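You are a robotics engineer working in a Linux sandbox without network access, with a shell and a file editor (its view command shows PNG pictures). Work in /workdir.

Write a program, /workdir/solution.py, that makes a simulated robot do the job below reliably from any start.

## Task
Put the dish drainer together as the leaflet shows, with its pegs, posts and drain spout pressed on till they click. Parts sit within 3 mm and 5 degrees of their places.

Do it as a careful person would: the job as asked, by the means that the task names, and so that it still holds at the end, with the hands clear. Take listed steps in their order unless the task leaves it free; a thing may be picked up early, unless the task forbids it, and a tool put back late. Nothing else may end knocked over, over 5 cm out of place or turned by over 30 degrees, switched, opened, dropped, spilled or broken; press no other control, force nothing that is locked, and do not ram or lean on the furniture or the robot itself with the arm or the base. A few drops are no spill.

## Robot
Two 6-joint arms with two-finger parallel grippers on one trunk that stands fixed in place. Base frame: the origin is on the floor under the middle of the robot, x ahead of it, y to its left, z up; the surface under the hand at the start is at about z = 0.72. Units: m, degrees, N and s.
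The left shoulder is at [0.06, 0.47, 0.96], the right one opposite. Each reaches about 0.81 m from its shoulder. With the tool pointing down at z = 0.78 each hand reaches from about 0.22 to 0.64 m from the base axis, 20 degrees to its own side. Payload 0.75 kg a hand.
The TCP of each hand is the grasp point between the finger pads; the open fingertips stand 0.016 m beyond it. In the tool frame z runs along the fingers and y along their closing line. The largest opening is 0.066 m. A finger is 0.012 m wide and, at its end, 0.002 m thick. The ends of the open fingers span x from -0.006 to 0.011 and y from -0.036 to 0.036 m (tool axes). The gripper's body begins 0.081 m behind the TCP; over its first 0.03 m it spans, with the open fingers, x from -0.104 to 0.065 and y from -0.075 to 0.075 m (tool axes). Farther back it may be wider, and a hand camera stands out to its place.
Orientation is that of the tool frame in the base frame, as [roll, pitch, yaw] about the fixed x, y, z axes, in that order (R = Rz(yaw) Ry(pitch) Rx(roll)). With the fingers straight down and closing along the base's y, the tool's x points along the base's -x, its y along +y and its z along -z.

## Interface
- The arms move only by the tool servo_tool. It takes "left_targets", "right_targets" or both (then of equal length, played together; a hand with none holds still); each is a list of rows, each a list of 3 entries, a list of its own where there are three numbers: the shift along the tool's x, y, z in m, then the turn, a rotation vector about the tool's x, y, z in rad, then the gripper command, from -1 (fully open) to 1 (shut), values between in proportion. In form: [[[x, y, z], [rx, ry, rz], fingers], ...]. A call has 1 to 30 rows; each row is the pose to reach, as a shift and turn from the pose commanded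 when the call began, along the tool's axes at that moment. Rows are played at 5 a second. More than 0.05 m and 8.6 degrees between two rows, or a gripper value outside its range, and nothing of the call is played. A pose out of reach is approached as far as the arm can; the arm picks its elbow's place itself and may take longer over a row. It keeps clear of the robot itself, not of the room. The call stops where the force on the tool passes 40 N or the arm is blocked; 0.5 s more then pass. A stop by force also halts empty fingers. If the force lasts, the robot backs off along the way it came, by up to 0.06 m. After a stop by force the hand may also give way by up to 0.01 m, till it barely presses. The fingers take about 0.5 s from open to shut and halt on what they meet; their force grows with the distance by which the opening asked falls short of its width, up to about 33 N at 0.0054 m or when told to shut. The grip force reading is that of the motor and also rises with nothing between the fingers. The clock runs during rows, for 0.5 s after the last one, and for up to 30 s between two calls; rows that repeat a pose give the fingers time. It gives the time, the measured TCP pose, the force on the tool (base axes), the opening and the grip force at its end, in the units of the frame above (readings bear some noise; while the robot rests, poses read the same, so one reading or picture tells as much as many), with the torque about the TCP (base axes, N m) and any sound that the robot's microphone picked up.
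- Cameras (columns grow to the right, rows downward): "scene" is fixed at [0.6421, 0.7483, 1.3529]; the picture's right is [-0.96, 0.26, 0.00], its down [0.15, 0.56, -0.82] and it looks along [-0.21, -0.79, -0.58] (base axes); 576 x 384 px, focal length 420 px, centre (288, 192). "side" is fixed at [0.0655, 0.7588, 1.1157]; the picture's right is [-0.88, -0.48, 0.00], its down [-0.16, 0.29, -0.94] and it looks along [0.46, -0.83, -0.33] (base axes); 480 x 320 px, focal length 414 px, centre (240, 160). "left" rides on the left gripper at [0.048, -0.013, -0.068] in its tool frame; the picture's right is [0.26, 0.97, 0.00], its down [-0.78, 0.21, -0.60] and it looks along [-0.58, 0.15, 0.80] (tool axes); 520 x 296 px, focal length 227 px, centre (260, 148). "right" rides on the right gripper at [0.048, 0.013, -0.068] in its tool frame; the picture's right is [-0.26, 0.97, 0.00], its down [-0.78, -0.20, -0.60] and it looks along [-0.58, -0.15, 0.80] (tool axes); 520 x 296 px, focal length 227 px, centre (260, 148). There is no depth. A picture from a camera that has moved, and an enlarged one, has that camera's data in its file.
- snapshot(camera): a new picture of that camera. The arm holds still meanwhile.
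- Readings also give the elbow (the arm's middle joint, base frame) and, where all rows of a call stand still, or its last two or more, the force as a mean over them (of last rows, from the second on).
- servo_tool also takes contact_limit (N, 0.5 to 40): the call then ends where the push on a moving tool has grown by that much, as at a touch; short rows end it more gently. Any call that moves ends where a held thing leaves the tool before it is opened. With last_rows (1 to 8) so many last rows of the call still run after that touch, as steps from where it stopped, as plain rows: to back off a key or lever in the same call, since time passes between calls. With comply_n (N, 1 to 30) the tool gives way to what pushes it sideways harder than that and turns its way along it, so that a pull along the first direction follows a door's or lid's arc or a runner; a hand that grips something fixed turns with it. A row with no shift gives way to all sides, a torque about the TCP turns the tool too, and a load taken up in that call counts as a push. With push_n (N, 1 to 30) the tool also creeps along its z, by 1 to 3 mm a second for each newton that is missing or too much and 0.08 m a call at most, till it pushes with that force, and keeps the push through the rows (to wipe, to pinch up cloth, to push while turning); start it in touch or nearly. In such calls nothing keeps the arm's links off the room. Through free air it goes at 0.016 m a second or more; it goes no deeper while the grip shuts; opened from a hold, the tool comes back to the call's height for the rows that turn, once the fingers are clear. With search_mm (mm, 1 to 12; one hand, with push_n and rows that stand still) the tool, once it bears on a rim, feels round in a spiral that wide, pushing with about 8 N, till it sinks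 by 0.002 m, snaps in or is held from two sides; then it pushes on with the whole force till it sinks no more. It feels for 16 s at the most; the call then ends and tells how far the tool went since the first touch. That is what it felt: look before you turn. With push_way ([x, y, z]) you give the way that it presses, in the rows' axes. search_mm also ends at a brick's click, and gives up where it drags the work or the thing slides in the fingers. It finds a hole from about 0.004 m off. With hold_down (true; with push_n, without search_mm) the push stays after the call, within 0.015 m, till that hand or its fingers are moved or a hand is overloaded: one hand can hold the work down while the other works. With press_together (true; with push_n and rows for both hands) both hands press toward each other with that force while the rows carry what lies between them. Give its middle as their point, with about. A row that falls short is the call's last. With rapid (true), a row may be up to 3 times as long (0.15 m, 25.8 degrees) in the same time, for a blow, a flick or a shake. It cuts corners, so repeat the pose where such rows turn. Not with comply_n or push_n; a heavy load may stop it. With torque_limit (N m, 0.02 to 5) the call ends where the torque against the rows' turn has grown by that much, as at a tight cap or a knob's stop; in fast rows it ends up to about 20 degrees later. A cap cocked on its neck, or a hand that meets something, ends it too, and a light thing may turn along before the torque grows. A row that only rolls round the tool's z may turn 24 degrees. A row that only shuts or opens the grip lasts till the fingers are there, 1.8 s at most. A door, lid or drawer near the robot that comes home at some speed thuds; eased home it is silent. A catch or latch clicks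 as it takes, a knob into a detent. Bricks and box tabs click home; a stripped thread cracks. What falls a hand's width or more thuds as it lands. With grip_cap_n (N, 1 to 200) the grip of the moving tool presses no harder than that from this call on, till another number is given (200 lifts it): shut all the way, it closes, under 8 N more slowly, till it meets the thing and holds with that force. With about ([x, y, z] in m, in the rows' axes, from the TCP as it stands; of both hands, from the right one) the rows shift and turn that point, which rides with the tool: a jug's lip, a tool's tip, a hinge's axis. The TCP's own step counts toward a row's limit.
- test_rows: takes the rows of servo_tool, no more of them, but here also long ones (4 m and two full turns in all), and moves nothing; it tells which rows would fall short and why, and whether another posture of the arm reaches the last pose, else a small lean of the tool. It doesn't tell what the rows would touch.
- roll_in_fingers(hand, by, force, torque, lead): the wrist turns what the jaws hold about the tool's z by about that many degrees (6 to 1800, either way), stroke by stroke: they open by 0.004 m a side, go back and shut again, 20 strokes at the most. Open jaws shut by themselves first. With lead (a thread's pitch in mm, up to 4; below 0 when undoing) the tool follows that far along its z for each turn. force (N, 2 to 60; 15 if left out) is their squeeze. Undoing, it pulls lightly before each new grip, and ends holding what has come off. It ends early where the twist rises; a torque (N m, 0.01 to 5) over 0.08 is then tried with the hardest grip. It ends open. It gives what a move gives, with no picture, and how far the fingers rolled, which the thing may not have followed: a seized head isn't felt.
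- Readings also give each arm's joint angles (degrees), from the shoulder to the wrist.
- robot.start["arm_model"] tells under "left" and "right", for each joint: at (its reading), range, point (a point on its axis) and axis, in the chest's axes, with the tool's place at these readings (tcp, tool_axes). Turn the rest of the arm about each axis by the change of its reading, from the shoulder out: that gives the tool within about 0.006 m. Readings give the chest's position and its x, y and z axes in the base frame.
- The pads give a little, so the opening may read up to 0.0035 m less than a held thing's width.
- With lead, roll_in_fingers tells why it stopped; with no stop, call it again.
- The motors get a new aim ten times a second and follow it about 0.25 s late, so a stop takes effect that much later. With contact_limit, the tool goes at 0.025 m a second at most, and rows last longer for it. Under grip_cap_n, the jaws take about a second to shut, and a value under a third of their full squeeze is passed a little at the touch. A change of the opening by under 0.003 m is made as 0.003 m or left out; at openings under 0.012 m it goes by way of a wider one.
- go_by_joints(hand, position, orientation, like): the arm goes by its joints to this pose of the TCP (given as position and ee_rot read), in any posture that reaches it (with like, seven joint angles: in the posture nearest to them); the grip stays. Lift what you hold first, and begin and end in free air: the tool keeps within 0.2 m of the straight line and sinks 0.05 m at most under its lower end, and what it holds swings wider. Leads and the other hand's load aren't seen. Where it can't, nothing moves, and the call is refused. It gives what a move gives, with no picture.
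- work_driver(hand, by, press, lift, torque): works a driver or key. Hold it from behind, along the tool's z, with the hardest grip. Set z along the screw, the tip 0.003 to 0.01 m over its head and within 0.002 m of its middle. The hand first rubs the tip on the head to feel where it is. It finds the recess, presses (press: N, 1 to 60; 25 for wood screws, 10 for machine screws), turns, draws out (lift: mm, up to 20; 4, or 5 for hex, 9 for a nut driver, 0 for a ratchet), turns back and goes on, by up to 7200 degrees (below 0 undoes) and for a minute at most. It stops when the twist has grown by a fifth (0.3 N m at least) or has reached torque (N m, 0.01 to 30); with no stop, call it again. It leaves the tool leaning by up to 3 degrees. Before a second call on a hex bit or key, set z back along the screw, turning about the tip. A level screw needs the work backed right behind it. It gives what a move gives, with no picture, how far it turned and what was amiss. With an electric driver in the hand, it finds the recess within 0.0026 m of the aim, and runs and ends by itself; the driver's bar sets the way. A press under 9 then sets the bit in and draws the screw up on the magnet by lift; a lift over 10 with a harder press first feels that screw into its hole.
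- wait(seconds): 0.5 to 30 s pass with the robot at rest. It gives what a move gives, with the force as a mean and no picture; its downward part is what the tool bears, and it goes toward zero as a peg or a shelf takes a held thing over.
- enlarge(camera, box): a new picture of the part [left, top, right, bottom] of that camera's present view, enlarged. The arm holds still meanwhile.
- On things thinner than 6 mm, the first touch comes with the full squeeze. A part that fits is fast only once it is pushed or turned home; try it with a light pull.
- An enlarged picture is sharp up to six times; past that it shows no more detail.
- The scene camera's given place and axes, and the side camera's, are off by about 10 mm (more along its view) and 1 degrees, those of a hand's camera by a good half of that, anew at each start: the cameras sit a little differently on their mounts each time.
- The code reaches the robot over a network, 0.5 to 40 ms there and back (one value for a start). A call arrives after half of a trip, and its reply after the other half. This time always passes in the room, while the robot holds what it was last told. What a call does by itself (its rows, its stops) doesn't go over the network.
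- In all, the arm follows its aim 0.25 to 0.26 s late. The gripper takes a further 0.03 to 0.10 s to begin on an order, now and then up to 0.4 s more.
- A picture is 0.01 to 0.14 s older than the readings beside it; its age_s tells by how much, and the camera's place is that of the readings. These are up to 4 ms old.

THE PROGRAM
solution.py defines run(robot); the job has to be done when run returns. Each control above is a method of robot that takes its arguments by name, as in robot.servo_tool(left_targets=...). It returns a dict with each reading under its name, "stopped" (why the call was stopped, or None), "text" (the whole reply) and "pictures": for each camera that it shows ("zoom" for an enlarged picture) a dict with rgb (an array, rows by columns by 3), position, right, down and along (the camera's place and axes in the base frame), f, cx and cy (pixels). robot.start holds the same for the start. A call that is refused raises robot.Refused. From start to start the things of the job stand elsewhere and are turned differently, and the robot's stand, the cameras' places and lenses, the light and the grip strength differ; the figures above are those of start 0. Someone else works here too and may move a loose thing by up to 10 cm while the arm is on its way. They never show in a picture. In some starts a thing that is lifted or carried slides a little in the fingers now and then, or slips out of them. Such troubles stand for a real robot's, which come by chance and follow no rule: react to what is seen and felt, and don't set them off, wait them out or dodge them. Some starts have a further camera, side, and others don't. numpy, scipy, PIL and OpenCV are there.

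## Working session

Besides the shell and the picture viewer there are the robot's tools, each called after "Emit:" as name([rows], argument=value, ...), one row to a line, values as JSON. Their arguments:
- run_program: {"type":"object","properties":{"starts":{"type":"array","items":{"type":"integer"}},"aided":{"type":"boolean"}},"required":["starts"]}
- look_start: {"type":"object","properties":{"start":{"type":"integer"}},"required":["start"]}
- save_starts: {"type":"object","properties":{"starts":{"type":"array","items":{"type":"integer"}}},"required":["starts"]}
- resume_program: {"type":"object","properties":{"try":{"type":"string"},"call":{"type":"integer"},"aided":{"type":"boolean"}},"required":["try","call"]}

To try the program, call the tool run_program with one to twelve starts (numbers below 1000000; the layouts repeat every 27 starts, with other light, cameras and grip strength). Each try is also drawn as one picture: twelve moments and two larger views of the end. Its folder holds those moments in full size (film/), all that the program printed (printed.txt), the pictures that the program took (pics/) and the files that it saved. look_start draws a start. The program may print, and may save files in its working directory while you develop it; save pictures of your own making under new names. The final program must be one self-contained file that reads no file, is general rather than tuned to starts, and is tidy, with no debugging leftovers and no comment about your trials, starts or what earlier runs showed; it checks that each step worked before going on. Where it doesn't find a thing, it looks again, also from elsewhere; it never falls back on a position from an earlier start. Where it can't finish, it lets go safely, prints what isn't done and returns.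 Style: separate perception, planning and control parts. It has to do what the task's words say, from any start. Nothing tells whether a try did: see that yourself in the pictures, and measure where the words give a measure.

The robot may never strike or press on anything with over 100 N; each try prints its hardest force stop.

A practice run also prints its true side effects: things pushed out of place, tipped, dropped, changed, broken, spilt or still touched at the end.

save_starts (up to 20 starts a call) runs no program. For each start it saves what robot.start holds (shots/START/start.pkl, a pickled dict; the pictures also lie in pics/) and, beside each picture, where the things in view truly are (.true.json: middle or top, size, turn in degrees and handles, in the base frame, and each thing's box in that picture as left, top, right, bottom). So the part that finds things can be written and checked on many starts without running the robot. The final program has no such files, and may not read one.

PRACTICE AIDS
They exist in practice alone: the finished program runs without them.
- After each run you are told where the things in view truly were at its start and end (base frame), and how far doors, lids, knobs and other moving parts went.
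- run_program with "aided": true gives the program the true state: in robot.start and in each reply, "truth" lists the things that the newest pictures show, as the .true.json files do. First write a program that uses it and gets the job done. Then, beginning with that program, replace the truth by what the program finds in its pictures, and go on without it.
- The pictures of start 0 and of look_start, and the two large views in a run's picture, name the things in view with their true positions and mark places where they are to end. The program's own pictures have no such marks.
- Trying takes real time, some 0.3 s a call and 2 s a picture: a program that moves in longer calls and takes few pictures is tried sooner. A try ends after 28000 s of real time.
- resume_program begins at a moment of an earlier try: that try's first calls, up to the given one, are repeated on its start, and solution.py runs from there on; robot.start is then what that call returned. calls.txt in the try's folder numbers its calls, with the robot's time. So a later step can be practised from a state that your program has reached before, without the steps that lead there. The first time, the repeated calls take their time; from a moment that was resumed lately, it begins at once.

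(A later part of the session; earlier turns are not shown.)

```bash
cd /workdir; cat src/j_parts.py src/k_plan.py
```

```text
# =============================================================================
# Planning, 1: how each kind of part may be held, and where it belongs.
# =============================================================================

FINGERTIP = np.array([3 * MM, 0, 15.55 * MM, 1])
WRIST = np.array([0, 0, -HAND, 1])


def grasps(point, closing, width, cost=0.0, beyond=10, tilts=range(0, 360, 10)):
    """All ways to close along a line on a point (mm), with the fingertips so far beyond it."""
    return [(pose(np.multiply(point, MM), turn_onto(Y, closing) @ rot(Y * tilt * DEG))
             @ pose(beyond * MM * Z - FINGERTIP[:3]), width * MM, cost) for tilt in tilts]


def rail_grasps():
    """Across the rail anywhere along it, also askew, with the fingertips just clear of the table."""
    for along, roll, tilt in itertools.product(range(-147, 148, 21), range(-25, 26, 5), range(-60, 61, 10)):
        height = max(4 - abs(roll) / 6, 1.2) + 12 * abs(math.sin(roll * DEG)) + 4.5 * abs(math.sin(tilt * DEG))
        tips = pose((along * MM, 0, height * MM), rot(X * roll * DEG) @ rot(Y * (180 + tilt) * DEG))
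        yield tips @ pose(-FINGERTIP[:3]), 19.6 * MM, (along / 70) ** 2 + (roll / 8) ** 2


class Kind:
    """turns: how many turns about its z look alike; mouth: how far from home it meets its seat (mm);
    tips: what has to find its way in (mm); clicks: whether it has to be pressed on."""

    def __init__(self, turns, mouth, tips, clicks, *families):
        self.turns = np.array([flat_pose(0, 0, 0, 2 * math.pi * k / turns) for k in range(turns)])
        self.mouth, self.tips, self.clicks = mouth * MM, np.array(tips) * MM, clicks
        self.grasps, self.widths, self.costs = map(np.array, zip(*itertools.chain(*families)))

    def nearest(self, home, T):
        """Of the poses that look like home, the one nearest to T."""
        return max(home @ self.turns, key=lambda turned: turned[:3, 0] @ T[:3, 0])

    def entered(self, offset):
        """Whether a part that stands so to its home has found its way in."""
        tips = apply(offset, self.tips) - self.tips
        return np.abs(tips[:, :2]).max() < 4 * MM and tips[:, 2].max() < self.mouth - 1.5 * MM and offset[2, 2] > 0.95


KINDS = {
    "tray": Kind(1, 0, [], False, *(grasps((NIPPLE[0] + aside, 158.4, 29), sign * Y, 2.6, abs(aside) / 10, 5)
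                                    for aside in (-15, 0, 15) for sign in SIGNS)),
    "hoop": Kind(2, 16.7, [(45, 0, 0), (-45, 0, 0)], False,
                 *(grasps((0, 0, 88), rot(X * roll * DEG) @ Y, 11.8, beyond=8) for roll in range(-90, 91, 10)),
                 *(grasps((sign * 31, 0, 86.4), Y, 5.8, 4, 5) for sign in SIGNS),
                 *(grasps((sign * 45, 0, 55), closing, 5.8, 4, 6) for sign in SIGNS for closing in (X, Y))),
    "peg": Kind(24, 13.8, [(0, 0, 0)], True, grasps((0, 0, 88), Y, 15, 0.3), grasps((0, 0, 72), Y, 16),
                grasps((0, 0, 42), Y, 18, 0.3)),
    "cup": Kind(2, 12.3, [(28, 28, 0), (-28, 28, 0), (28, -28, 0), (-28, -28, 0)], False,
                *(grasps(np.cross(Z, across) * aside + Z * height, across, 56, abs(aside) / 20 + abs(height - 58) / 40)
                  for across in (X, Y) for aside in (-13, 0, 13) for height in (62, 45, 25))),
    "divider": Kind(2, 68.5, [(0, 24, 0), (0, -24, 0)], False, grasps((0, 0, 84), X, 11.3, beyond=7),
                    grasps((0, 0, 83), Y, 26.8, 1, 3),
                    *(grasps((0, aside, height), X, 3.7, 0.5, 7) for aside in (-14, 14) for height in (62, 44))),
    "spout": Kind(24, 13.6, [(0, 0, 0)], True, grasps((0, 0, 30), Y, 16.6, 0, 6), grasps((0, 0, 30), Y, 16.6, 1, 3),
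                  grasps((0, 0, 41), Y, 16.6, 1, 6), grasps((0, 0, 8), Y, 20.7, 1, 6),
                  *(grasps((0, 0, 24.85), sign * Z, 49.7, 3, 4, [0]) for sign in SIGNS)),
    "post": Kind(24, 14.4, [(0, 0, 0)], True, grasps((0, 0, 80), Y, 8.2, 0, 6),
                 *(grasps((0, 0, height), Y, 16, 3) for height in (60, 45, 24))),
    "rail": Kind(2, 16.3, [(145, 0, 0), (-145, 0, 0)], False, rail_grasps()),
}


# The leaflet's steps: the kind of part, what it goes onto, and its seats there.
STEPS = (("hoop", "tray", [seat(0, y, TRAY_FLOOR) for y in HOOP_ROWS]),
         ("peg", "tray", [seat(x, y, 21) for x, y in PEG_STUDS]),
         ("cup", "tray", [seat(*CUP_FRAME[:2], TRAY_FLOOR)]),
         ("divider", "cup", [seat(0, 0, 3)]),
         ("spout", "tray", [pose(NIPPLE * MM, turn_onto(Z, -Y))]),
         ("post", "tray", [seat(x, y, 34.2) for x, y in CORNERS]),
         ("rail", "tray", [seat(x, 0, 104.1, math.pi / 2) for x in (90, -90)]))


# =============================================================================
# Planning, 2: grasps, handovers, places to watch from, and routes.
# =============================================================================

Hold = collections.namedtuple("Hold", "arm grasp width")
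Plan = collections.namedtuple("Plan", "cost first meeting second seat")
NO_PLAN = Plan(math.inf, None, None, None, None)

LOWEST, HIGHEST = np.array([-150, -90, 19, -160, 10, -168]) * DEG, np.array([150, 68.5, 165, 160, 120, 168]) * DEG
EASY_LOW, EASY_HIGH = np.array([-120, -50, 50, -90, 30, -140]) * DEG, np.array([120, 61, 140, 90, 100, 140]) * DEG
PRESSING = np.array([0, 4, 0, 0, 0, 0]) * DEG
SPARE_OPENING = 13 * MM
LIFT = 35 * MM
HOVER = 20 * MM
BEARABLE = 8  # Beyond this cost it may pay to pass a part to the other hand.


def strain(angles):
    """How awkward postures are: endless near a joint's end, a straight elbow or a straight wrist."""
    share = np.maximum((EASY_LOW - angles) / (EASY_LOW - LOWEST), (angles - EASY_HIGH) / (HIGHEST - EASY_HIGH))
    return np.where(share <= 1, (1, 1.5, 8, 1, 2, 1) * share.clip(0) ** 2, np.inf).sum(-1)


def tightness(gap, least, ample):
    return math.inf if gap < least * MM else 2 * max((ample * MM - gap) / ((ample - least) * MM), 0) ** 2


def cheapest(guesses, extra, patience=40):
    """The index at which guess + extra(index) is least, and that sum. Extras are dear, and never negative."""
    best, least = None, math.inf
    for flat in np.argsort(guesses, axis=None)[:20000]:
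        index = np.unravel_index(flat, guesses.shape)
        patience -= best is not None
        if guesses[index] >= least or patience < 0:
            break
        cost = guesses[index] + extra(*index)
        if cost < least:
            best, least = index, cost
    return best, least


def feasible(guesses, best, most=150):
    """The most promising grasps among those that there is room for."""
    order = np.argsort(guesses)[:np.isfinite(guesses).sum()]
    return np.fromiter(itertools.islice((k for k in order if best(k)[1] < math.inf), most), int)


@functools.lru_cache(maxsize=None)
def finger_solids(opening):
    return solids_of([Thing("finger", pose(Y * opening / 2)), Thing("thumb", pose(-Y * opening / 2))])


def opening_for(width):
    return min(width + SPARE_OPENING, WIDEST)


def backed(tools, widths, share=1.0):
    """Tool poses drawn back from their grasps, till the fingers are well clear of things that wide."""
    poses = tools.copy()
    poses[..., :3, 3] -= share * np.maximum(35 * MM, widths)[..., None] * tools[..., :3, 2]
    return poses


class Planner:
    def __init__(self, scene):
        self.scene = scene

    def gap(self, solids, obstacles, limit):
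        return min(solids.wire[:, 2].min() - self.scene.table.pose[2, 3], solids.gap(obstacles, limit))

    def crowding(self, arm, tool, width, obstacles, part, reserve):
        """How tight it is for the open hand at a grasp and on its way there."""
        fingers, palm = finger_solids(opening_for(width)), SHAPES[arm.side + " palm"].solids
        cost = sum(tightness((solids.wire @ tool[2, :3]).min() + tool[2, 3] - self.scene.table.pose[2, 3], least, ample)
                   for solids, least, ample in ((finger_solids(width), 0, 2), (palm, 7, 22)))
        # The robot keeps the hand off its own platform by where it reads it to be.
        read, platform = SHOULDERS[arm.side] @ tool_pose(arm.angles_for(tool) + reserve), self.scene.platform.shape.solids
        for solids, place, others, least, ample in (
                (palm, tool, platform, 0, 6), (palm, read, platform, -2, 4), (palm, tool, obstacles, 5, 22),
                (fingers, tool, obstacles, 1, 6), (palm, tool, part, 6, 12), (fingers, tool, part, 1.5, 3),
                (fingers, backed(tool, width, 0.5), obstacles, 1.5, 6), (palm, backed(tool, width), obstacles, 7, 15)):
            if cost < math.inf:
                cost += tightness(solids.moved(place).gap(others, ample * MM), least, ample)
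        return cost

    def options(self, arm, part, at, way, holds, widths, reserve=0.0):
        """For each grasp, what it costs to have the part at a pose and to move it out along a way: a guess,
        and a function that gives the best turn of the part and what the things around add to the guess."""
        turns = KINDS[part.kind].turns
        tools = at @ turns[:, None] @ holds
        tilt = np.arccos(-tools[..., 2, 2].clip(-1, 1))
        costs = strain(arm.angles_for(tools) + reserve) + np.where(tilt < 82 * DEG, (tilt / (50 * DEG)) ** 2, np.inf)
        costs += 0.3 * strain(arm.angles_for(pose(way) @ tools)) + 0.1 * strain(arm.angles_for(backed(tools, widths)))
        obstacles = solids_of(self.scene.obstacles(part, self.scene.platform)).near(at[:3, 3], 0.45)
        own, guesses = part.shape.solids.moved(at), costs.min(0)

        @functools.lru_cache(maxsize=None)
        def best(k):
            index, cost = cheapest(costs[:, k], lambda i: self.crowding(arm, tools[i, k], widths[k], obstacles, own, reserve))
            return turns[index or 0], cost - guesses[k]
        return guesses, best

    def plan(self, part, home, way, placers, at=None, bearable=BEARABLE):
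        """How to get a part home, coming in against a way: with one hand, or else from one hand to the other.
        With 'at', as if the part lay there."""
        kind, arms = KINDS[part.kind], self.scene.arms
        holds, widths, costs = kind.grasps, kind.widths, kind.costs
        holder = next((arm for arm in arms if arm.held is part), None)
        if holder and at is None:
            holds, widths, costs = np.r_[holds, [inv(part.local)]], np.r_[widths, holder.width], np.r_[costs, 0]
            takes = {holder: (np.r_[np.full(len(kind.costs), np.inf), 0], lambda k: (pose(), 0.0))}
        else:
            takes = {arm: self.options(arm, part, part.pose if at is None else at, Z * LIFT, holds, widths) for arm in arms}
        reserve = PRESSING * kind.clicks * home[2, 2]
        puts = {arm: self.options(arm, part, home, way, holds, widths, reserve) for arm in placers}

        def single(arm):
            (take, taking), (put, putting) = takes[arm], puts[arm]
            index, cost = cheapest(take + put + costs, lambda k: taking(k)[1] + putting(k)[1], 100)
            if index is None:
                return NO_PLAN
            turn = taking(*index)[0]
            return Plan(cost, Hold(arm, turn @ holds[index], widths[index]), None, None, home @ putting(*index)[0] @ inv(turn))

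        def double(giver):
            taker = self.scene.other(giver)
            (take, taking), (put, putting) = takes[giver], puts[taker]
            firsts, seconds = (feasible(guesses + costs, best) for guesses, best in (takes[giver], puts[taker]))
            one, two = holds[firsts], kind.turns[:, None] @ holds[seconds]
            tips, wrists = (np.linalg.norm((one @ point)[:, None, None] - two @ point, axis=-1) for point in (FINGERTIP, WRIST))
            guesses = 4 + (1.5 - tips / 0.03).clip(0) + (3 - wrists / 0.13).clip(0)
            guesses += (take + costs)[firsts, None, None] + (put + costs)[seconds]
            guesses[(wrists < 0.25) | (tips < 18 * MM)] = np.inf

            def meeting(a, t, b):
                return self.meeting(Hold(giver, one[a], widths[firsts[a]]), Hold(taker, two[t, b], widths[seconds[b]]))

            def extra(a, t, b):
                cost = taking(firsts[a])[1] + putting(seconds[b])[1]
                return cost + meeting(a, t, b)[1] if cost < math.inf else cost

            index, cost = cheapest(guesses, extra, 200)
            if index is None:
                return NO_PLAN
            a, t, b = index
            turn = taking(firsts[a])[0]
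            return Plan(cost, Hold(giver, turn @ one[a], widths[firsts[a]]), meeting(*index)[0] @ inv(turn),
                              Hold(taker, turn @ two[t, b], widths[seconds[b]]),
                              home @ putting(seconds[b])[0] @ inv(turn @ kind.turns[t]))

        plans = [NO_PLAN] + [single(arm) for arm in takes if arm in puts]
        if min(plan.cost for plan in plans) >= bearable:
            plans += [double(arm) for arm in takes if self.scene.other(arm) in puts]
        return min(plans, key=lambda plan: plan.cost)

    def free_spots(self, part):
        """Poses in which the part could lie on the table with room around it, in groups, the best first."""
        others = [thing for thing in self.scene.things if thing is not part]
        obstacles, middles = solids_of(others), np.array([thing.middle for thing in others])
        feet = obstacles.wire[:, :2]
        low, high = np.maximum(middles.min(0)[:2], (0.29, -1)), feet.max(0) - 0.03
        spots = np.mgrid[low[0]:high[0]:0.02, feet[:, 1].min() + 0.03:high[1]:0.02].reshape(2, -1).T
        reach = cdist(spots, [shoulder[:2, 3] for shoulder in SHOULDERS.values()]).min(1)
        merits = cdist(spots, feet).min(1).clip(0, 0.09) - 0.3 * (reach - 0.45).clip(0) - 0.1 * cdist(spots, [part.middle[:2]])[:, 0]
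        for _ in range(6):
            spot = spots[merits.argmax()]
            merits[cdist(spots, [spot])[:, 0] < 0.1] = -np.inf
            for rest in rests_of(part)[:2]:
                poses = [flat_pose(*spot, self.scene.table.pose[2, 3], yaw * DEG) @ rest for yaw in range(0, 360, 30)]
                yield [T for T in poses if part.shape.solids.moved(T).gap(obstacles, 0.02) > 0.015]

    def stopover(self, part, *onward):
        """How to lay the part on the table; if a home, a way and placers follow, so that it can go on there."""
        if not any(arm.held is part or self.hold(arm, part) for arm in self.scene.arms):
            return NO_PLAN
        for poses in self.free_spots(part):
            plans = [self.plan(part, T, Z * LIFT, self.scene.arms) for T in poses]
            index, _ = cheapest(np.array([plan.cost for plan in plans]),
                                lambda k: self.plan(part, *onward, at=poses[k]).cost if onward else 0)
            if index:
                return plans[index[0]]
        return NO_PLAN

    def hold(self, arm, thing):
        """The best way for an arm to hold a thing where it is."""
        kind = KINDS[thing.kind]
        guesses, best = self.options(arm, thing, thing.pose, np.zeros(3), kind.grasps, kind.widths)
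        index, _ = cheapest(guesses + kind.costs, lambda k: best(k)[1])
        return index and Hold(arm, best(*index)[0] @ kind.grasps[index], kind.widths[index])

    def meeting(self, first, second):
        """A pose of the part in the air at which both hands can hold it, and its cost."""
        hands = [[finger_solids(opening_for(hold.width)).moved(hold.grasp), SHAPES[hold.arm.side + " palm"].solids.moved(hold.grasp)]
                 for hold in (first, second)]
        shut = finger_solids(first.width).moved(first.grasp)
        cost = tightness(shut.gap(finger_solids(second.width).moved(second.grasp), 20 * MM), 9, 20)
        if cost < math.inf:
            cost += tightness(Solids.join(hands[0]).gap(Solids.join(hands[1]), 15 * MM), 9, 15)
            cost += tightness(hands[0][1].gap(hands[1][1], 45 * MM), 25, 45)
        if cost == math.inf:
            return None, cost
        across = ((second.grasp - first.grasp) @ WRIST)[:3]
        level = turn_onto(across, second.arm.base.pose[:3, 3] - first.arm.base.pose[:3, 3])
        middle = (first.grasp[:3, 3] + second.grasp[:3, 3]) / 2
        poses = MEETING_POSES @ pose(-level @ middle, level)
        poses[:, 2, 3] += self.scene.table.pose[2, 3]
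        costs = np.zeros(len(poses))
        for hold in (first, second):
            tools = poses @ hold.grasp
            costs += strain(hold.arm.angles_for(tools)) + 0.3 * strain(hold.arm.angles_for(backed(tools, hold.width)))
            costs += np.where(tools[:, 2, 2] < 0.15, (1 + tools[:, 2, 2]) ** 2, np.inf)
        return poses[costs.argmin()], cost + costs.min()

    def moving_solids(self, arm, angles):
        tool, forearm = arm.tool_at(angles), arm.base.pose @ link_frames(angles + arm.joints.offsets)[2]
        riders = [thing for thing in self.scene.scenery() if thing.parent is arm.tool]
        return Solids.join([thing.shape.solids.moved(tool @ thing.local) for thing in riders]
                           + [SHAPES["forearm"].solids.moved(forearm)])

    def obstacles(self, arm):
        return solids_of(self.scene.obstacles(arm.held) + self.scene.other(arm).body)

    def rest(self, arm):
        """A posture out of the way, on the arm's own side."""
        return np.array([math.copysign(10, -arm.base.pose[1, 3]), -25, 115, 0, 70, 0]) * DEG

    def route(self, arm, goal):
        """Postures that lead the arm to a goal clear of everything, or None."""
        obstacles, ends = self.obstacles(arm), (arm.angles, goal)
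        tools = [arm.tool_at(angles) for angles in ends]
        gaps = [self.gap(self.moving_solids(arm, angles), obstacles, 40 * MM) for angles in ends]

        def raised(angles, tool):
            inward = unit((arm.base.pose - tool)[:3, 3] * (1, 1, 0))
            shifts = [(Z + inward * share) * height for height in (0.04, 0.08, 0.12, 0.17) for share in (0, 0.4)]
            postures = [arm.angles_for(shifted(tool, shift)) for shift in shifts + [-0.06 * tool[:3, 2]]]
            return [angles] + [posture for posture in postures if strain(posture) < math.inf]

        @functools.lru_cache(maxsize=None)
        def risk(a, b):
            count = int(norm(np.subtract(b, a) * (0.6, 0.6, 0.45, 0.25, 0.3, 0.15)) / 0.015 + 0.99)
            total = 0.0
            for angles in np.linspace(a, b, count + 1)[1:]:
                place = arm.tool_at(angles)[:3, 3]
                allowed = min(gap - 2 * MM + 0.1 * norm(place - tool[:3, 3]) for gap, tool in zip(gaps, tools))
                gap = self.gap(self.moving_solids(arm, angles), obstacles, 40 * MM)
                total += 0.1 * tightness(gap, min(14, allowed / MM - 0.2 * abs(allowed / MM)), 40)
                if total == math.inf:
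                    break
            return total

        middle = np.mean(ends, 0)
        detours = ([], [middle - np.array([0, 15, 0, 0, 0, 0]) * DEG], [np.r_[self.rest(arm)[:3], middle[3:]]])
        routes = [[ends[0], out] + detour + [back, goal]
                  for out in raised(ends[0], tools[0]) for detour in detours for back in raised(goal, tools[1])]
        lengths = np.array([np.linalg.norm(np.diff(route, axis=0) * (1, 1, 1, 0.5, 0.5, 0.3), axis=1).sum() for route in routes])

        def route_risk(k):
            total, stops = 0.0, list(map(tuple, routes[k]))
            for n in [0, -2] + list(range(1, len(stops) - 2)):
                total += risk(stops[n], stops[n + 1]) if total < math.inf else 0
            return total

        index, _ = cheapest(lengths, route_risk, 12)
        return index and routes[index[0]][1:]

    def viewpoint(self, arm, points, busy=(), steep=35 * DEG, shun=(), height=0.0):
        """A posture from which the arm's camera sees the points, clear of the other arm in its busy postures,
        and from another side than the lines of sight that are to be shunned."""
        other, middle = self.scene.other(arm), points.mean(0)
        eye = arm.camera.local[:3, 3]
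        aim = pose(rotation=turn_onto(np.array([0.012, 0, 0.012]) - eye, Z)) @ pose(-eye)
        nearest = max(0.17, 2.0 * np.linalg.norm(points - middle, axis=1).max())
        ranges = np.repeat(nearest + np.array([0, 0.05, 0.11, 0.19, 0.3]), len(VIEW_TURNS))
        sights = np.tile(VIEW_TURNS, (5, 1, 1))
        lines = sights[:, :3, 2]
        sights[:, :3, 3] = middle - lines * ranges[:, None]
        postures = arm.angles_for(sights @ aim)
        guesses = strain(postures) + 6 * ranges + ((np.arcsin(-lines[:, 2]) - steep) / (30 * DEG)) ** 2
        guesses += np.nan_to_num(np.linalg.norm(postures - arm.angles, axis=1)) * 0.3
        guesses[(sights @ aim)[:, 2, 3] < self.scene.table.pose[2, 3] + height] = np.inf
        for line in shun:
            guesses += 1.5 * (lines @ unit(line)) ** 4
        hands = [self.moving_solids(other, angles) for angles in busy]
        things = [solids_of(self.scene.obstacles(arm.held, other.held))]
        blinds, obstacles = Solids.join(things + hands[-1:]), Solids.join([self.obstacles(arm)] + hands)

        @functools.lru_cache(maxsize=None)
        def hidden(place):
            rays = points - place
            return np.mean((1 - blinds.cast(np.array(place), rays)[0]) * np.linalg.norm(rays, axis=1) > 22 * MM)

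        def extra(k):
            cost = 5 * hidden(tuple(sights[k, :3, 3].round(4)))
            return cost + tightness(self.gap(self.moving_solids(arm, postures[k]), obstacles, 55 * MM), 30, 55)

        index, _ = cheapest(guesses, extra, 120)
        return None if index is None else postures[index]


MEETING_POSES = np.array([pose((x, y, 0.21), rot(Z * yaw * DEG) @ rot(X * lean * DEG) @ rot(Y * roll * DEG))
                          for x in (0.38, 0.46) for y in (-0.05, 0.05) for yaw in (-25, 0, 25) for lean in (-20, 0, 20)
                          for roll in range(0, 360, 20)])
VIEW_TURNS = np.array([pose(rotation=rot(Z * yaw * DEG) @ rot(Y * (90 + dip) * DEG) @ rot(Z * roll * DEG))
                       for yaw in range(0, 360, 15) for dip in (15, 27, 40, 55, 72) for roll in range(0, 360, 45)])
```

```bash
cd /workdir; cat src/m_control.py src/n_skill.py
```

```text
# =============================================================================
# Control, 1: driving an arm whose joints sag and stick.
# =============================================================================

FRICTION = np.array([0.26, 0.68, 0.33, 0.08, 0.08, 0.18]) * DEG
EMPTY = 1 * MM
STIFFNESS = np.array([100, 280, 220, 40, 100, 20])
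JOINT_ENDS = np.array([[-174, -103, 12, -174, 2, -174], [174, 69.7, 177, 174, 125, 174]]) * DEG


class Driver:
    """Moves one arm. A joint stays put while its command leads it by 'sag', give or take 'band'."""

    def __init__(self, scene, arm):
        self.scene, self.arm = scene, arm
        self.command, self.anchored = arm.angles, False
        self.sag, self.band = np.zeros(6), FRICTION
        self.opening = WIDEST

    def anchor(self):
        """Rows count from the pose last commanded, so this commands a known one."""
        tool = SHOULDERS[self.arm.side] @ tool_pose(self.arm.angles + self.sag)
        self.command, self.anchored = self.arm.angles + self.sag, True
        self.scene.move("go_by_joints", hand=self.arm.side, position=tool[:3, 3].tolist(), like=self.arm.joint_readings,
                        orientation=Rotation.from_matrix(tool[:3, :3]).as_euler("xyz", True).tolist())

    def play(self, commands):
        def in_rows(a, b):
            step = between(tool_pose(a), tool_pose(b))
            lengths = norm(step[:3]) / (45 * MM), norm(step[3:]) / (8 * DEG), np.abs(b - a)[:3].max() / (4 * DEG)
            return np.linspace(a, b, int(max(lengths)) + 2)[1:]

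        commands = np.vstack([in_rows(a, b) for a, b in zip([self.command, *commands], commands)])
        if np.abs(np.diff([self.command, *commands], axis=0)[-2:, :3]).max() > 1.5 * DEG:
            commands = np.r_[commands, commands[-1:], commands[-1:]]  # Time to come to rest.
        for first in range(0, len(commands), 30):
            batch = commands[first:first + 30]
            steps = inv(tool_pose(self.command)) @ np.array([tool_pose(angles) for angles in batch])
            fingers = float(np.clip(1 - 2 * self.opening / WIDEST, -1, 1))
            rows = [[step[:3, 3].tolist(), rotvec(step).tolist(), fingers] for step in steps]
            reply = self.scene.move("servo_tool", **{self.arm.side + "_targets": rows})
            self.command = batch[-1]
            if reply["stopped"] or "out of reach" in reply["text"]:
                self.command, self.anchored = self.arm.angles, False
                raise Trouble(reply["stopped"] or f"the {self.arm.side} arm fell short")
            for arm in self.scene.arms:
                if arm.held and arm.width < EMPTY:
                    raise Trouble(f"the {arm.held.kind} slipped out")

    def follow(self, path, learning, load=0.0):
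        """Leads the joints along a path. In free air, where they end teaches their sag and band."""
        path = np.vstack([self.arm.angles, path])
        if np.isnan(path).any():
            raise Trouble(f"out of the {self.arm.side} arm's reach")
        ways = np.tanh(np.diff(path, axis=0) / (0.06 * DEG))
        commands = np.clip(path[1:] + self.sag + self.band * ways + load, *JOINT_ENDS)
        self.play(commands)
        expected = path[0]
        for command in commands - self.sag:
            expected = np.clip(expected, command - self.band, command + self.band)
        lag = expected - self.arm.angles
        way = np.tanh((expected + self.arm.angles - 2 * path[-2]) / (0.1 * DEG))
        self.sag = np.clip(self.sag + learning * lag, -4 * DEG, 4 * DEG)
        self.band = np.clip(self.band + min(learning, 0.12) * lag * way, 0.6 * FRICTION, 1.5 * FRICTION)

    def travel(self, corners):
        """Goes smoothly through a list of postures."""
        corners = np.vstack([self.arm.angles, corners])
        marks = np.r_[0, np.cumsum(np.linalg.norm(np.diff(corners, axis=0) / (3, 3, 4, 5.5, 5.5, 6.5), axis=1) / DEG)]
        count = int(marks[-1] * 1.25 + 3.5)
        paces = np.cumsum(np.minimum(np.minimum(np.arange(count) + 1, count - np.arange(count) - 0.5), 3))
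        self.follow(np.array([np.interp(paces / paces[-1] * marks[-1], marks, column) for column in corners.T]).T, 0.7)
        if not self.anchored:
            self.anchor()

    def slide(self, goal, pace=10 * MM, learning=0.4):
        """Moves the tool along a straight line."""
        start = self.arm.tool.pose
        step = between(start, goal)
        count = int(max(norm(step[:3]) / pace, norm(step[3:]) / (3 * DEG))) + 1
        shares = np.r_[(np.arange(count) + 0.7) / count, 1]
        self.follow(self.arm.angles_for(np.array([nudged(start, step * share) for share in shares])), learning)

    def steer(self, goal, learning=0.3):
        self.follow(self.arm.angles_for(goal), learning)

    def bear(self, goal, force, point):
        """Holds a pose while pushing at a point with a force."""
        levers = jacobian(self.arm.angles + self.arm.joints.offsets, apply(inv(self.arm.base.pose), point))[:3]
        self.follow(self.arm.angles_for(goal), 0, force @ levers / STIFFNESS)

    def settle(self, goal, tolerance, tries):
        for _ in range(tries):
            if norm(between(self.arm.tool.pose, goal)[:3]) < tolerance:
                return
            self.steer(goal)

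    def creep(self, goal, pace):
        """Moves along a straight line in steps, each of which makes up for the errors of the last."""
        start = self.arm.tool.pose
        step = between(start, goal)
        count = int(norm(step[:3]) / pace) + 1
        for k in range(count):
            self.steer(nudged(start, step * (k + 1) / count), 0.2)

    def grip(self, opening):
        self.opening = min(opening, WIDEST)
        self.play([self.arm.angles + self.sag] * 3)


# =============================================================================
# Control, 2: taking a part, passing it on and setting it into its seat.
# =============================================================================

PINCH = pose(FINGERTIP[:3] - 7 * MM * Z)
SLACKS_IN_HAND = spread((0.5, 0.1, 0.5), (1, 1.5, 1)), spread((3, 0.5, 3), (3, 6, 3))
SLACKS_ON_TABLE = spread(0.2, 0.05) * LEVEL, spread(4, 2) * LEVEL
SLACKS_IN_SEAT = spread(0.3, 0.5), spread(3, 5)


class Hands:
    def __init__(self, scene, planner):
        self.scene, self.planner = scene, planner
        self.drivers = {arm: Driver(scene, arm) for arm in scene.arms}
        for driver in self.drivers.values():
            driver.anchor()

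    def holder(self, part):
        return next(arm for arm in self.scene.arms if arm.held is part)

    def go(self, arm, posture):
        if np.isnan(posture).any():
            raise Trouble(f"out of the {arm.side} arm's reach")
        route, other = self.planner.route(arm, posture), self.scene.other(arm)
        if not route and not other.held:
            self.drivers[other].travel(self.planner.route(other, self.planner.rest(other)) or [other.angles])
            route = self.planner.route(arm, posture)
        if not route:
            raise Trouble(f"no free way for the {arm.side} arm")
        self.drivers[arm].travel(route)

    def rest(self, arm):
        if norm(arm.angles - self.planner.rest(arm)) > 10 * DEG:
            self.go(arm, self.planner.rest(arm))

    def make_room(self, arm, tool):
        other = self.scene.other(arm)
        hand = self.planner.moving_solids(arm, arm.angles_for(tool))
        if not other.held and hand.gap(solids_of(other.body), 0.08) < 0.08:
            self.rest(other)

    def watch(self, arm, points, busy=(), **wishes):
        posture = self.planner.viewpoint(arm, points, busy, **wishes)
        if posture is None:
            self.rest(arm)
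        else:
            self.go(arm, posture)

    def glance(self, part, points=None, names=None):
        """Follows a part that may have given way in the hand. Tells whether it was seen there."""
        pictures = self.scene.pictures(part.points() if points is None else points, names)
        return self.scene.follow(part, pictures, SLACKS_IN_HAND, self.holder(part).tool.pose @ PINCH)

    def review(self, part, points=None, names=None):
        """Finds out how the part sits in the hand, even if it has slid far."""
        if self.glance(part, points, names):
            return
        scene, pinch = self.scene, self.holder(part).tool.pose @ PINCH
        pivot = (inv(part.pose) @ pinch)[:3, 3]
        guesses = pinch @ scattered(np.tile(inv(pinch) @ part.pose, (GUESSES // 3, 1, 1)), pivot, spread((7, 1, 7), (8, 30, 8)))
        if not scene.find(part, guesses, FREE, scene.pictures(swarm(part, guesses))):
            raise Trouble(f"the {part.kind} isn't to be made out in the hand")

    def confirm(self, thing, names=None):
        """Looks whether a thing is still where it was."""
        if any(arm.held is thing for arm in self.scene.arms):
            return self.review(thing, names=names)
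        level = thing.parent is self.scene.table and thing.pose[2, 2] > 0.999
        if not self.scene.follow(thing, self.scene.pictures(thing.points(), names), SLACKS_ON_TABLE if level else SLACKS_IN_SEAT):
            if names:
                return self.confirm(thing)
            self.scene.lose(thing)
            raise Trouble(f"the {thing.kind} isn't where it was")

    def grasp(self, thing, hold):
        arm, driver = hold.arm, self.drivers[hold.arm]
        self.make_room(arm, thing.pose @ hold.grasp)
        driver.opening = opening_for(hold.width)
        self.go(arm, arm.angles_for(backed(thing.pose @ hold.grasp, hold.width)))
        if isinstance(thing.parent, Thing):
            self.confirm(thing.parent)
        self.confirm(thing)
        driver.slide(backed(thing.pose @ hold.grasp, hold.width, 0.65))
        driver.settle(backed(thing.pose @ hold.grasp, hold.width, 0.65), 2 * MM, tries=3)
        self.confirm(thing, [arm.side])
        driver.slide(thing.pose @ hold.grasp, 7 * MM)
        driver.settle(thing.pose @ hold.grasp, 1.2 * MM, tries=5)
        driver.grip(0.0)
        if not max(hold.width - 5 * MM, EMPTY) < arm.width < hold.width + 4 * MM:
            raise Trouble(f"the fingers missed the {thing.kind}")

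    def take(self, part, hold):
        """Grasps a part, which brings it midway between the fingers."""
        self.grasp(part, hold)
        pinch, aimed = hold.arm.tool.pose @ PINCH, part.pose @ hold.grasp @ PINCH
        closing = pinch[:3, 1]
        centred = shifted(part.pose, closing * (closing @ (pinch - aimed)[:3, 3]))
        self.scene.attach(part, hold.arm.tool, centred, spread((1.5, 0.4, 1.5), (2, 3, 2)), pinch)
        if part.kind == "rail":  # Grasped askew, it may turn flat against the pads.
            self.scene.belief.loosen(part, np.r_[0, 0, 0, X * hold.grasp[2, 1] * 0.7], part.pose @ pose(part.shape.middle))

    def lift(self, part):
        arm = self.holder(part)
        self.drivers[arm].creep(shifted(arm.tool.pose, Z * 20 * MM), 6 * MM)
        self.drivers[arm].slide(shifted(arm.tool.pose, Z * (LIFT - 20 * MM)))
        self.review(part)

    def carry(self, part, target):
        arm = self.holder(part)
        self.make_room(arm, target @ inv(part.local))
        self.go(arm, arm.angles_for(target @ inv(part.local)))
        self.review(part)

    def let_go(self, arm, onto=None):
        """Opens a little at first, so that a part settles between the fingers, and backs away."""
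        driver, width = self.drivers[arm], arm.width
        if arm.held:
            driver.grip(width + 5.5 * MM)
            self.scene.attach(arm.held, onto or self.scene.table, arm.held.pose, spread(1, 2))
        driver.grip(opening_for(width))
        driver.slide(backed(arm.tool.pose, width), 7 * MM)

    def hand_over(self, part, plan):
        giver = self.holder(part)
        self.carry(part, plan.meeting)
        self.check_hold(part, plan.first)
        self.take(part, plan.second)
        self.let_go(giver)
        self.review(part)

    def check_hold(self, part, hold):
        step = between(hold.grasp, inv(part.local))
        if norm(step[:3]) > 7 * MM or norm(step[3:]) > 10 * DEG:
            raise Trouble(f"the {part.kind} has slid in the fingers")

    def recover(self):
        """Notes what has slipped out, and frees the hands that are shut on anything but their own part."""
        for arm in self.scene.arms:
            if arm.held and arm.width < EMPTY:
                self.scene.lose(arm.held)
        for arm, driver in self.drivers.items():
            with contextlib.suppress(Trouble):
                if bool(arm.held) == bool(driver.opening):
                    self.let_go(arm)

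    def lay_down(self, part, target):
        arm = self.holder(part)
        self.carry(part, shifted(target, Z * LIFT))
        self.drivers[arm].slide(shifted(target, Z * 8 * MM) @ inv(part.local))
        self.drivers[arm].creep(target @ inv(part.local), 2.5 * MM)
        self.let_go(arm)
        self.confirm(part)


class Fitting:
    """Setting one held part into its seat."""

    def __init__(self, hands, part, base, seat):
        self.hands, self.scene, self.part, self.base, self.seat = hands, hands.scene, part, base, seat
        self.kind, self.arm = KINDS[part.kind], hands.holder(part)
        self.driver, self.hold = hands.drivers[self.arm], Hold(self.arm, inv(part.local), self.arm.width)
        self.clicks_before, self.pressed = self.scene.clicks, False

    def home(self, height=0.0):
        return self.base.pose @ self.seat @ pose(Z * height)

    def goal(self, height):
        return self.home(height) @ inv(self.part.local)

    def offsets(self):
        return apply(inv(self.home()) @ self.part.pose, self.kind.tips) - self.kind.tips

    def height(self):
        return self.offsets()[:, 2].mean()

    def astray(self):
        return np.linalg.norm(self.offsets()[:, :2], axis=1).max()

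    def mouth_points(self):
        return np.vstack([apply(self.home(self.kind.mouth + height * MM), self.kind.tips) for height in (-10, 0, 20)])

    def entered(self):
        return self.kind.entered(inv(self.home()) @ self.part.pose)

    def clicked(self):
        return self.scene.clicks > self.clicks_before

    def glance(self, points=None, names=None):
        self.scene.belief.loosen(self.base, spread((0.2, 0.2, 0), (0, 0, 0.05)))
        self.hands.glance(self.part, points, names)

    def approach(self):
        arm, mouth = self.arm, self.kind.mouth
        postures = [arm.angles_for(tool) for tool in (self.goal(mouth + HOVER), self.goal(0), self.goal(mouth))]
        self.hands.watch(self.scene.other(arm), self.mouth_points(), postures)
        self.hands.go(arm, postures[0])
        self.hands.confirm(self.scene.first("tray"))
        self.hands.review(self.part, np.r_[self.part.points(), self.mouth_points()])
        self.hands.check_hold(self.part, self.hold)
        self.driver.slide(self.goal(mouth + 6 * MM))

    def enter(self):
        """Pecks at the mouth, each time allowing for the last misses: the arm strays by more than the part's play."""
        mouth, aim = self.kind.mouth, np.zeros(3)
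        for _ in range(15):
            self.hands.review(self.part, self.mouth_points())
            for height in (4, 3, 2.5, 2, 2):
                if self.astray() < 0.9 * MM and mouth + 0.5 * MM < self.height() < mouth + 4.5 * MM:
                    break
                self.driver.steer(self.goal(mouth + height * MM))
                say("aim", self.arm, self.part, self.home())
            for depth in (1, 3, 6):
                self.driver.steer(shifted(self.goal(mouth - depth * MM), aim), 0)
                say("peck", self.arm, self.part, self.home())
                if self.height() < mouth - 2.5 * MM or self.astray() > 1.6 * MM:
                    break
            self.glance(self.mouth_points())
            say("seen", self.arm, self.part, self.home())
            if self.entered():
                return
            aim = np.clip(aim - 0.5 * self.home()[:3, :2] @ self.offsets()[:, :2].mean(0), -2 * MM, 2 * MM)
            self.driver.steer(self.goal(mouth + 3 * MM))
            self.hands.check_hold(self.part, self.hold)
        raise Trouble(f"the {self.part.kind} doesn't go in")

    def push(self, force, ahead=0.0):
        self.driver.bear(self.goal(self.height() - ahead), -force * self.home()[:3, 2], self.part.pose[:3, 3])

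    def sink(self):
        force = 0
        while force < 6 and self.height() > 0.4 * MM:
            before = self.height()
            self.push(force, min(before, max(3 * MM, before / 6)))
            force = force + 2 if self.height() > before - 0.5 * MM else max(force - 1, 0)
            say(f"sink {force}", self.arm, self.part, self.home())
        self.glance()
        say("sunk", self.arm, self.part, self.home())

    def follow_push(self, level):
        """Under a push the tray may slide on the table and the fingers along the part. Tells how far those did."""
        before, belief = self.part.local, self.scene.belief
        belief.loosen(self.base, spread((3, 3, 0), (0, 0, 1)) * level)
        belief.loosen(self.part, spread((0, 0, 1.5), 0))
        self.part.correct(np.r_[Z * max(-self.height(), 0) * (not level), 0, 0, 0])
        self.glance(names=None if level else SHOULDERS)
        return (inv(before) @ self.part.local)[2, 3]

    def press(self):
        """Presses till the part clicks. The other hand holds the tray against a level push."""
        axis, helper = self.home()[:3, 2], self.hands.drivers[self.scene.other(self.arm)]
        level = axis[2] < 0.5
        if level:
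            hold = self.hands.planner.hold(helper.arm, self.base)
            if not hold:
                raise Trouble("the tray can't be held")
            self.push(0)
            self.hands.grasp(self.base, hold)
        stay = helper.arm.tool.pose

        def bear(force):
            if level:
                helper.bear(stay, max(force - 4, 0) * axis - min(force, 6) * Z, stay[:3, 3])
            self.push(force)

        force, slid = 5, 0
        while not self.clicked() and force < 45 and norm(self.arm.force) < 34 and slid < 8 * MM:
            force += 3.5
            bear(force)
            slid += self.follow_push(level)
            say(f"press {force} {slid/MM:.1f} {helper.arm.force}", self.arm, self.part, self.home())
        self.pressed = True
        if level:
            for force in np.linspace(force, 0, 5)[1:]:
                bear(force)
            self.hands.let_go(helper.arm)
            self.scene.belief.loosen(self.base, spread((3, 3, 0), (0, 0, 1)))
            self.glance(self.base.points())

    def withdraw(self):
        out = self.kind.mouth + HOVER - self.height()
        if out > 0 and self.astray() < 15 * MM:
            self.driver.creep(shifted(self.arm.tool.pose, self.home()[:3, 2] * out), 5 * MM)

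    def run(self):
        """A part that has entered is never pulled back: it may bind and take the light tray along."""
        try:
            if not self.entered():
                self.approach()
                self.enter()
            self.sink()
            if self.kind.clicks:
                self.press()
            self.push(0)
        except Trouble as trouble:
            if not self.entered():
                self.withdraw()
                raise
            print(f"Letting go of the {self.part.kind} in its seat: {trouble}")
        self.hands.let_go(self.arm, self.base)
        self.hands.recover()
```

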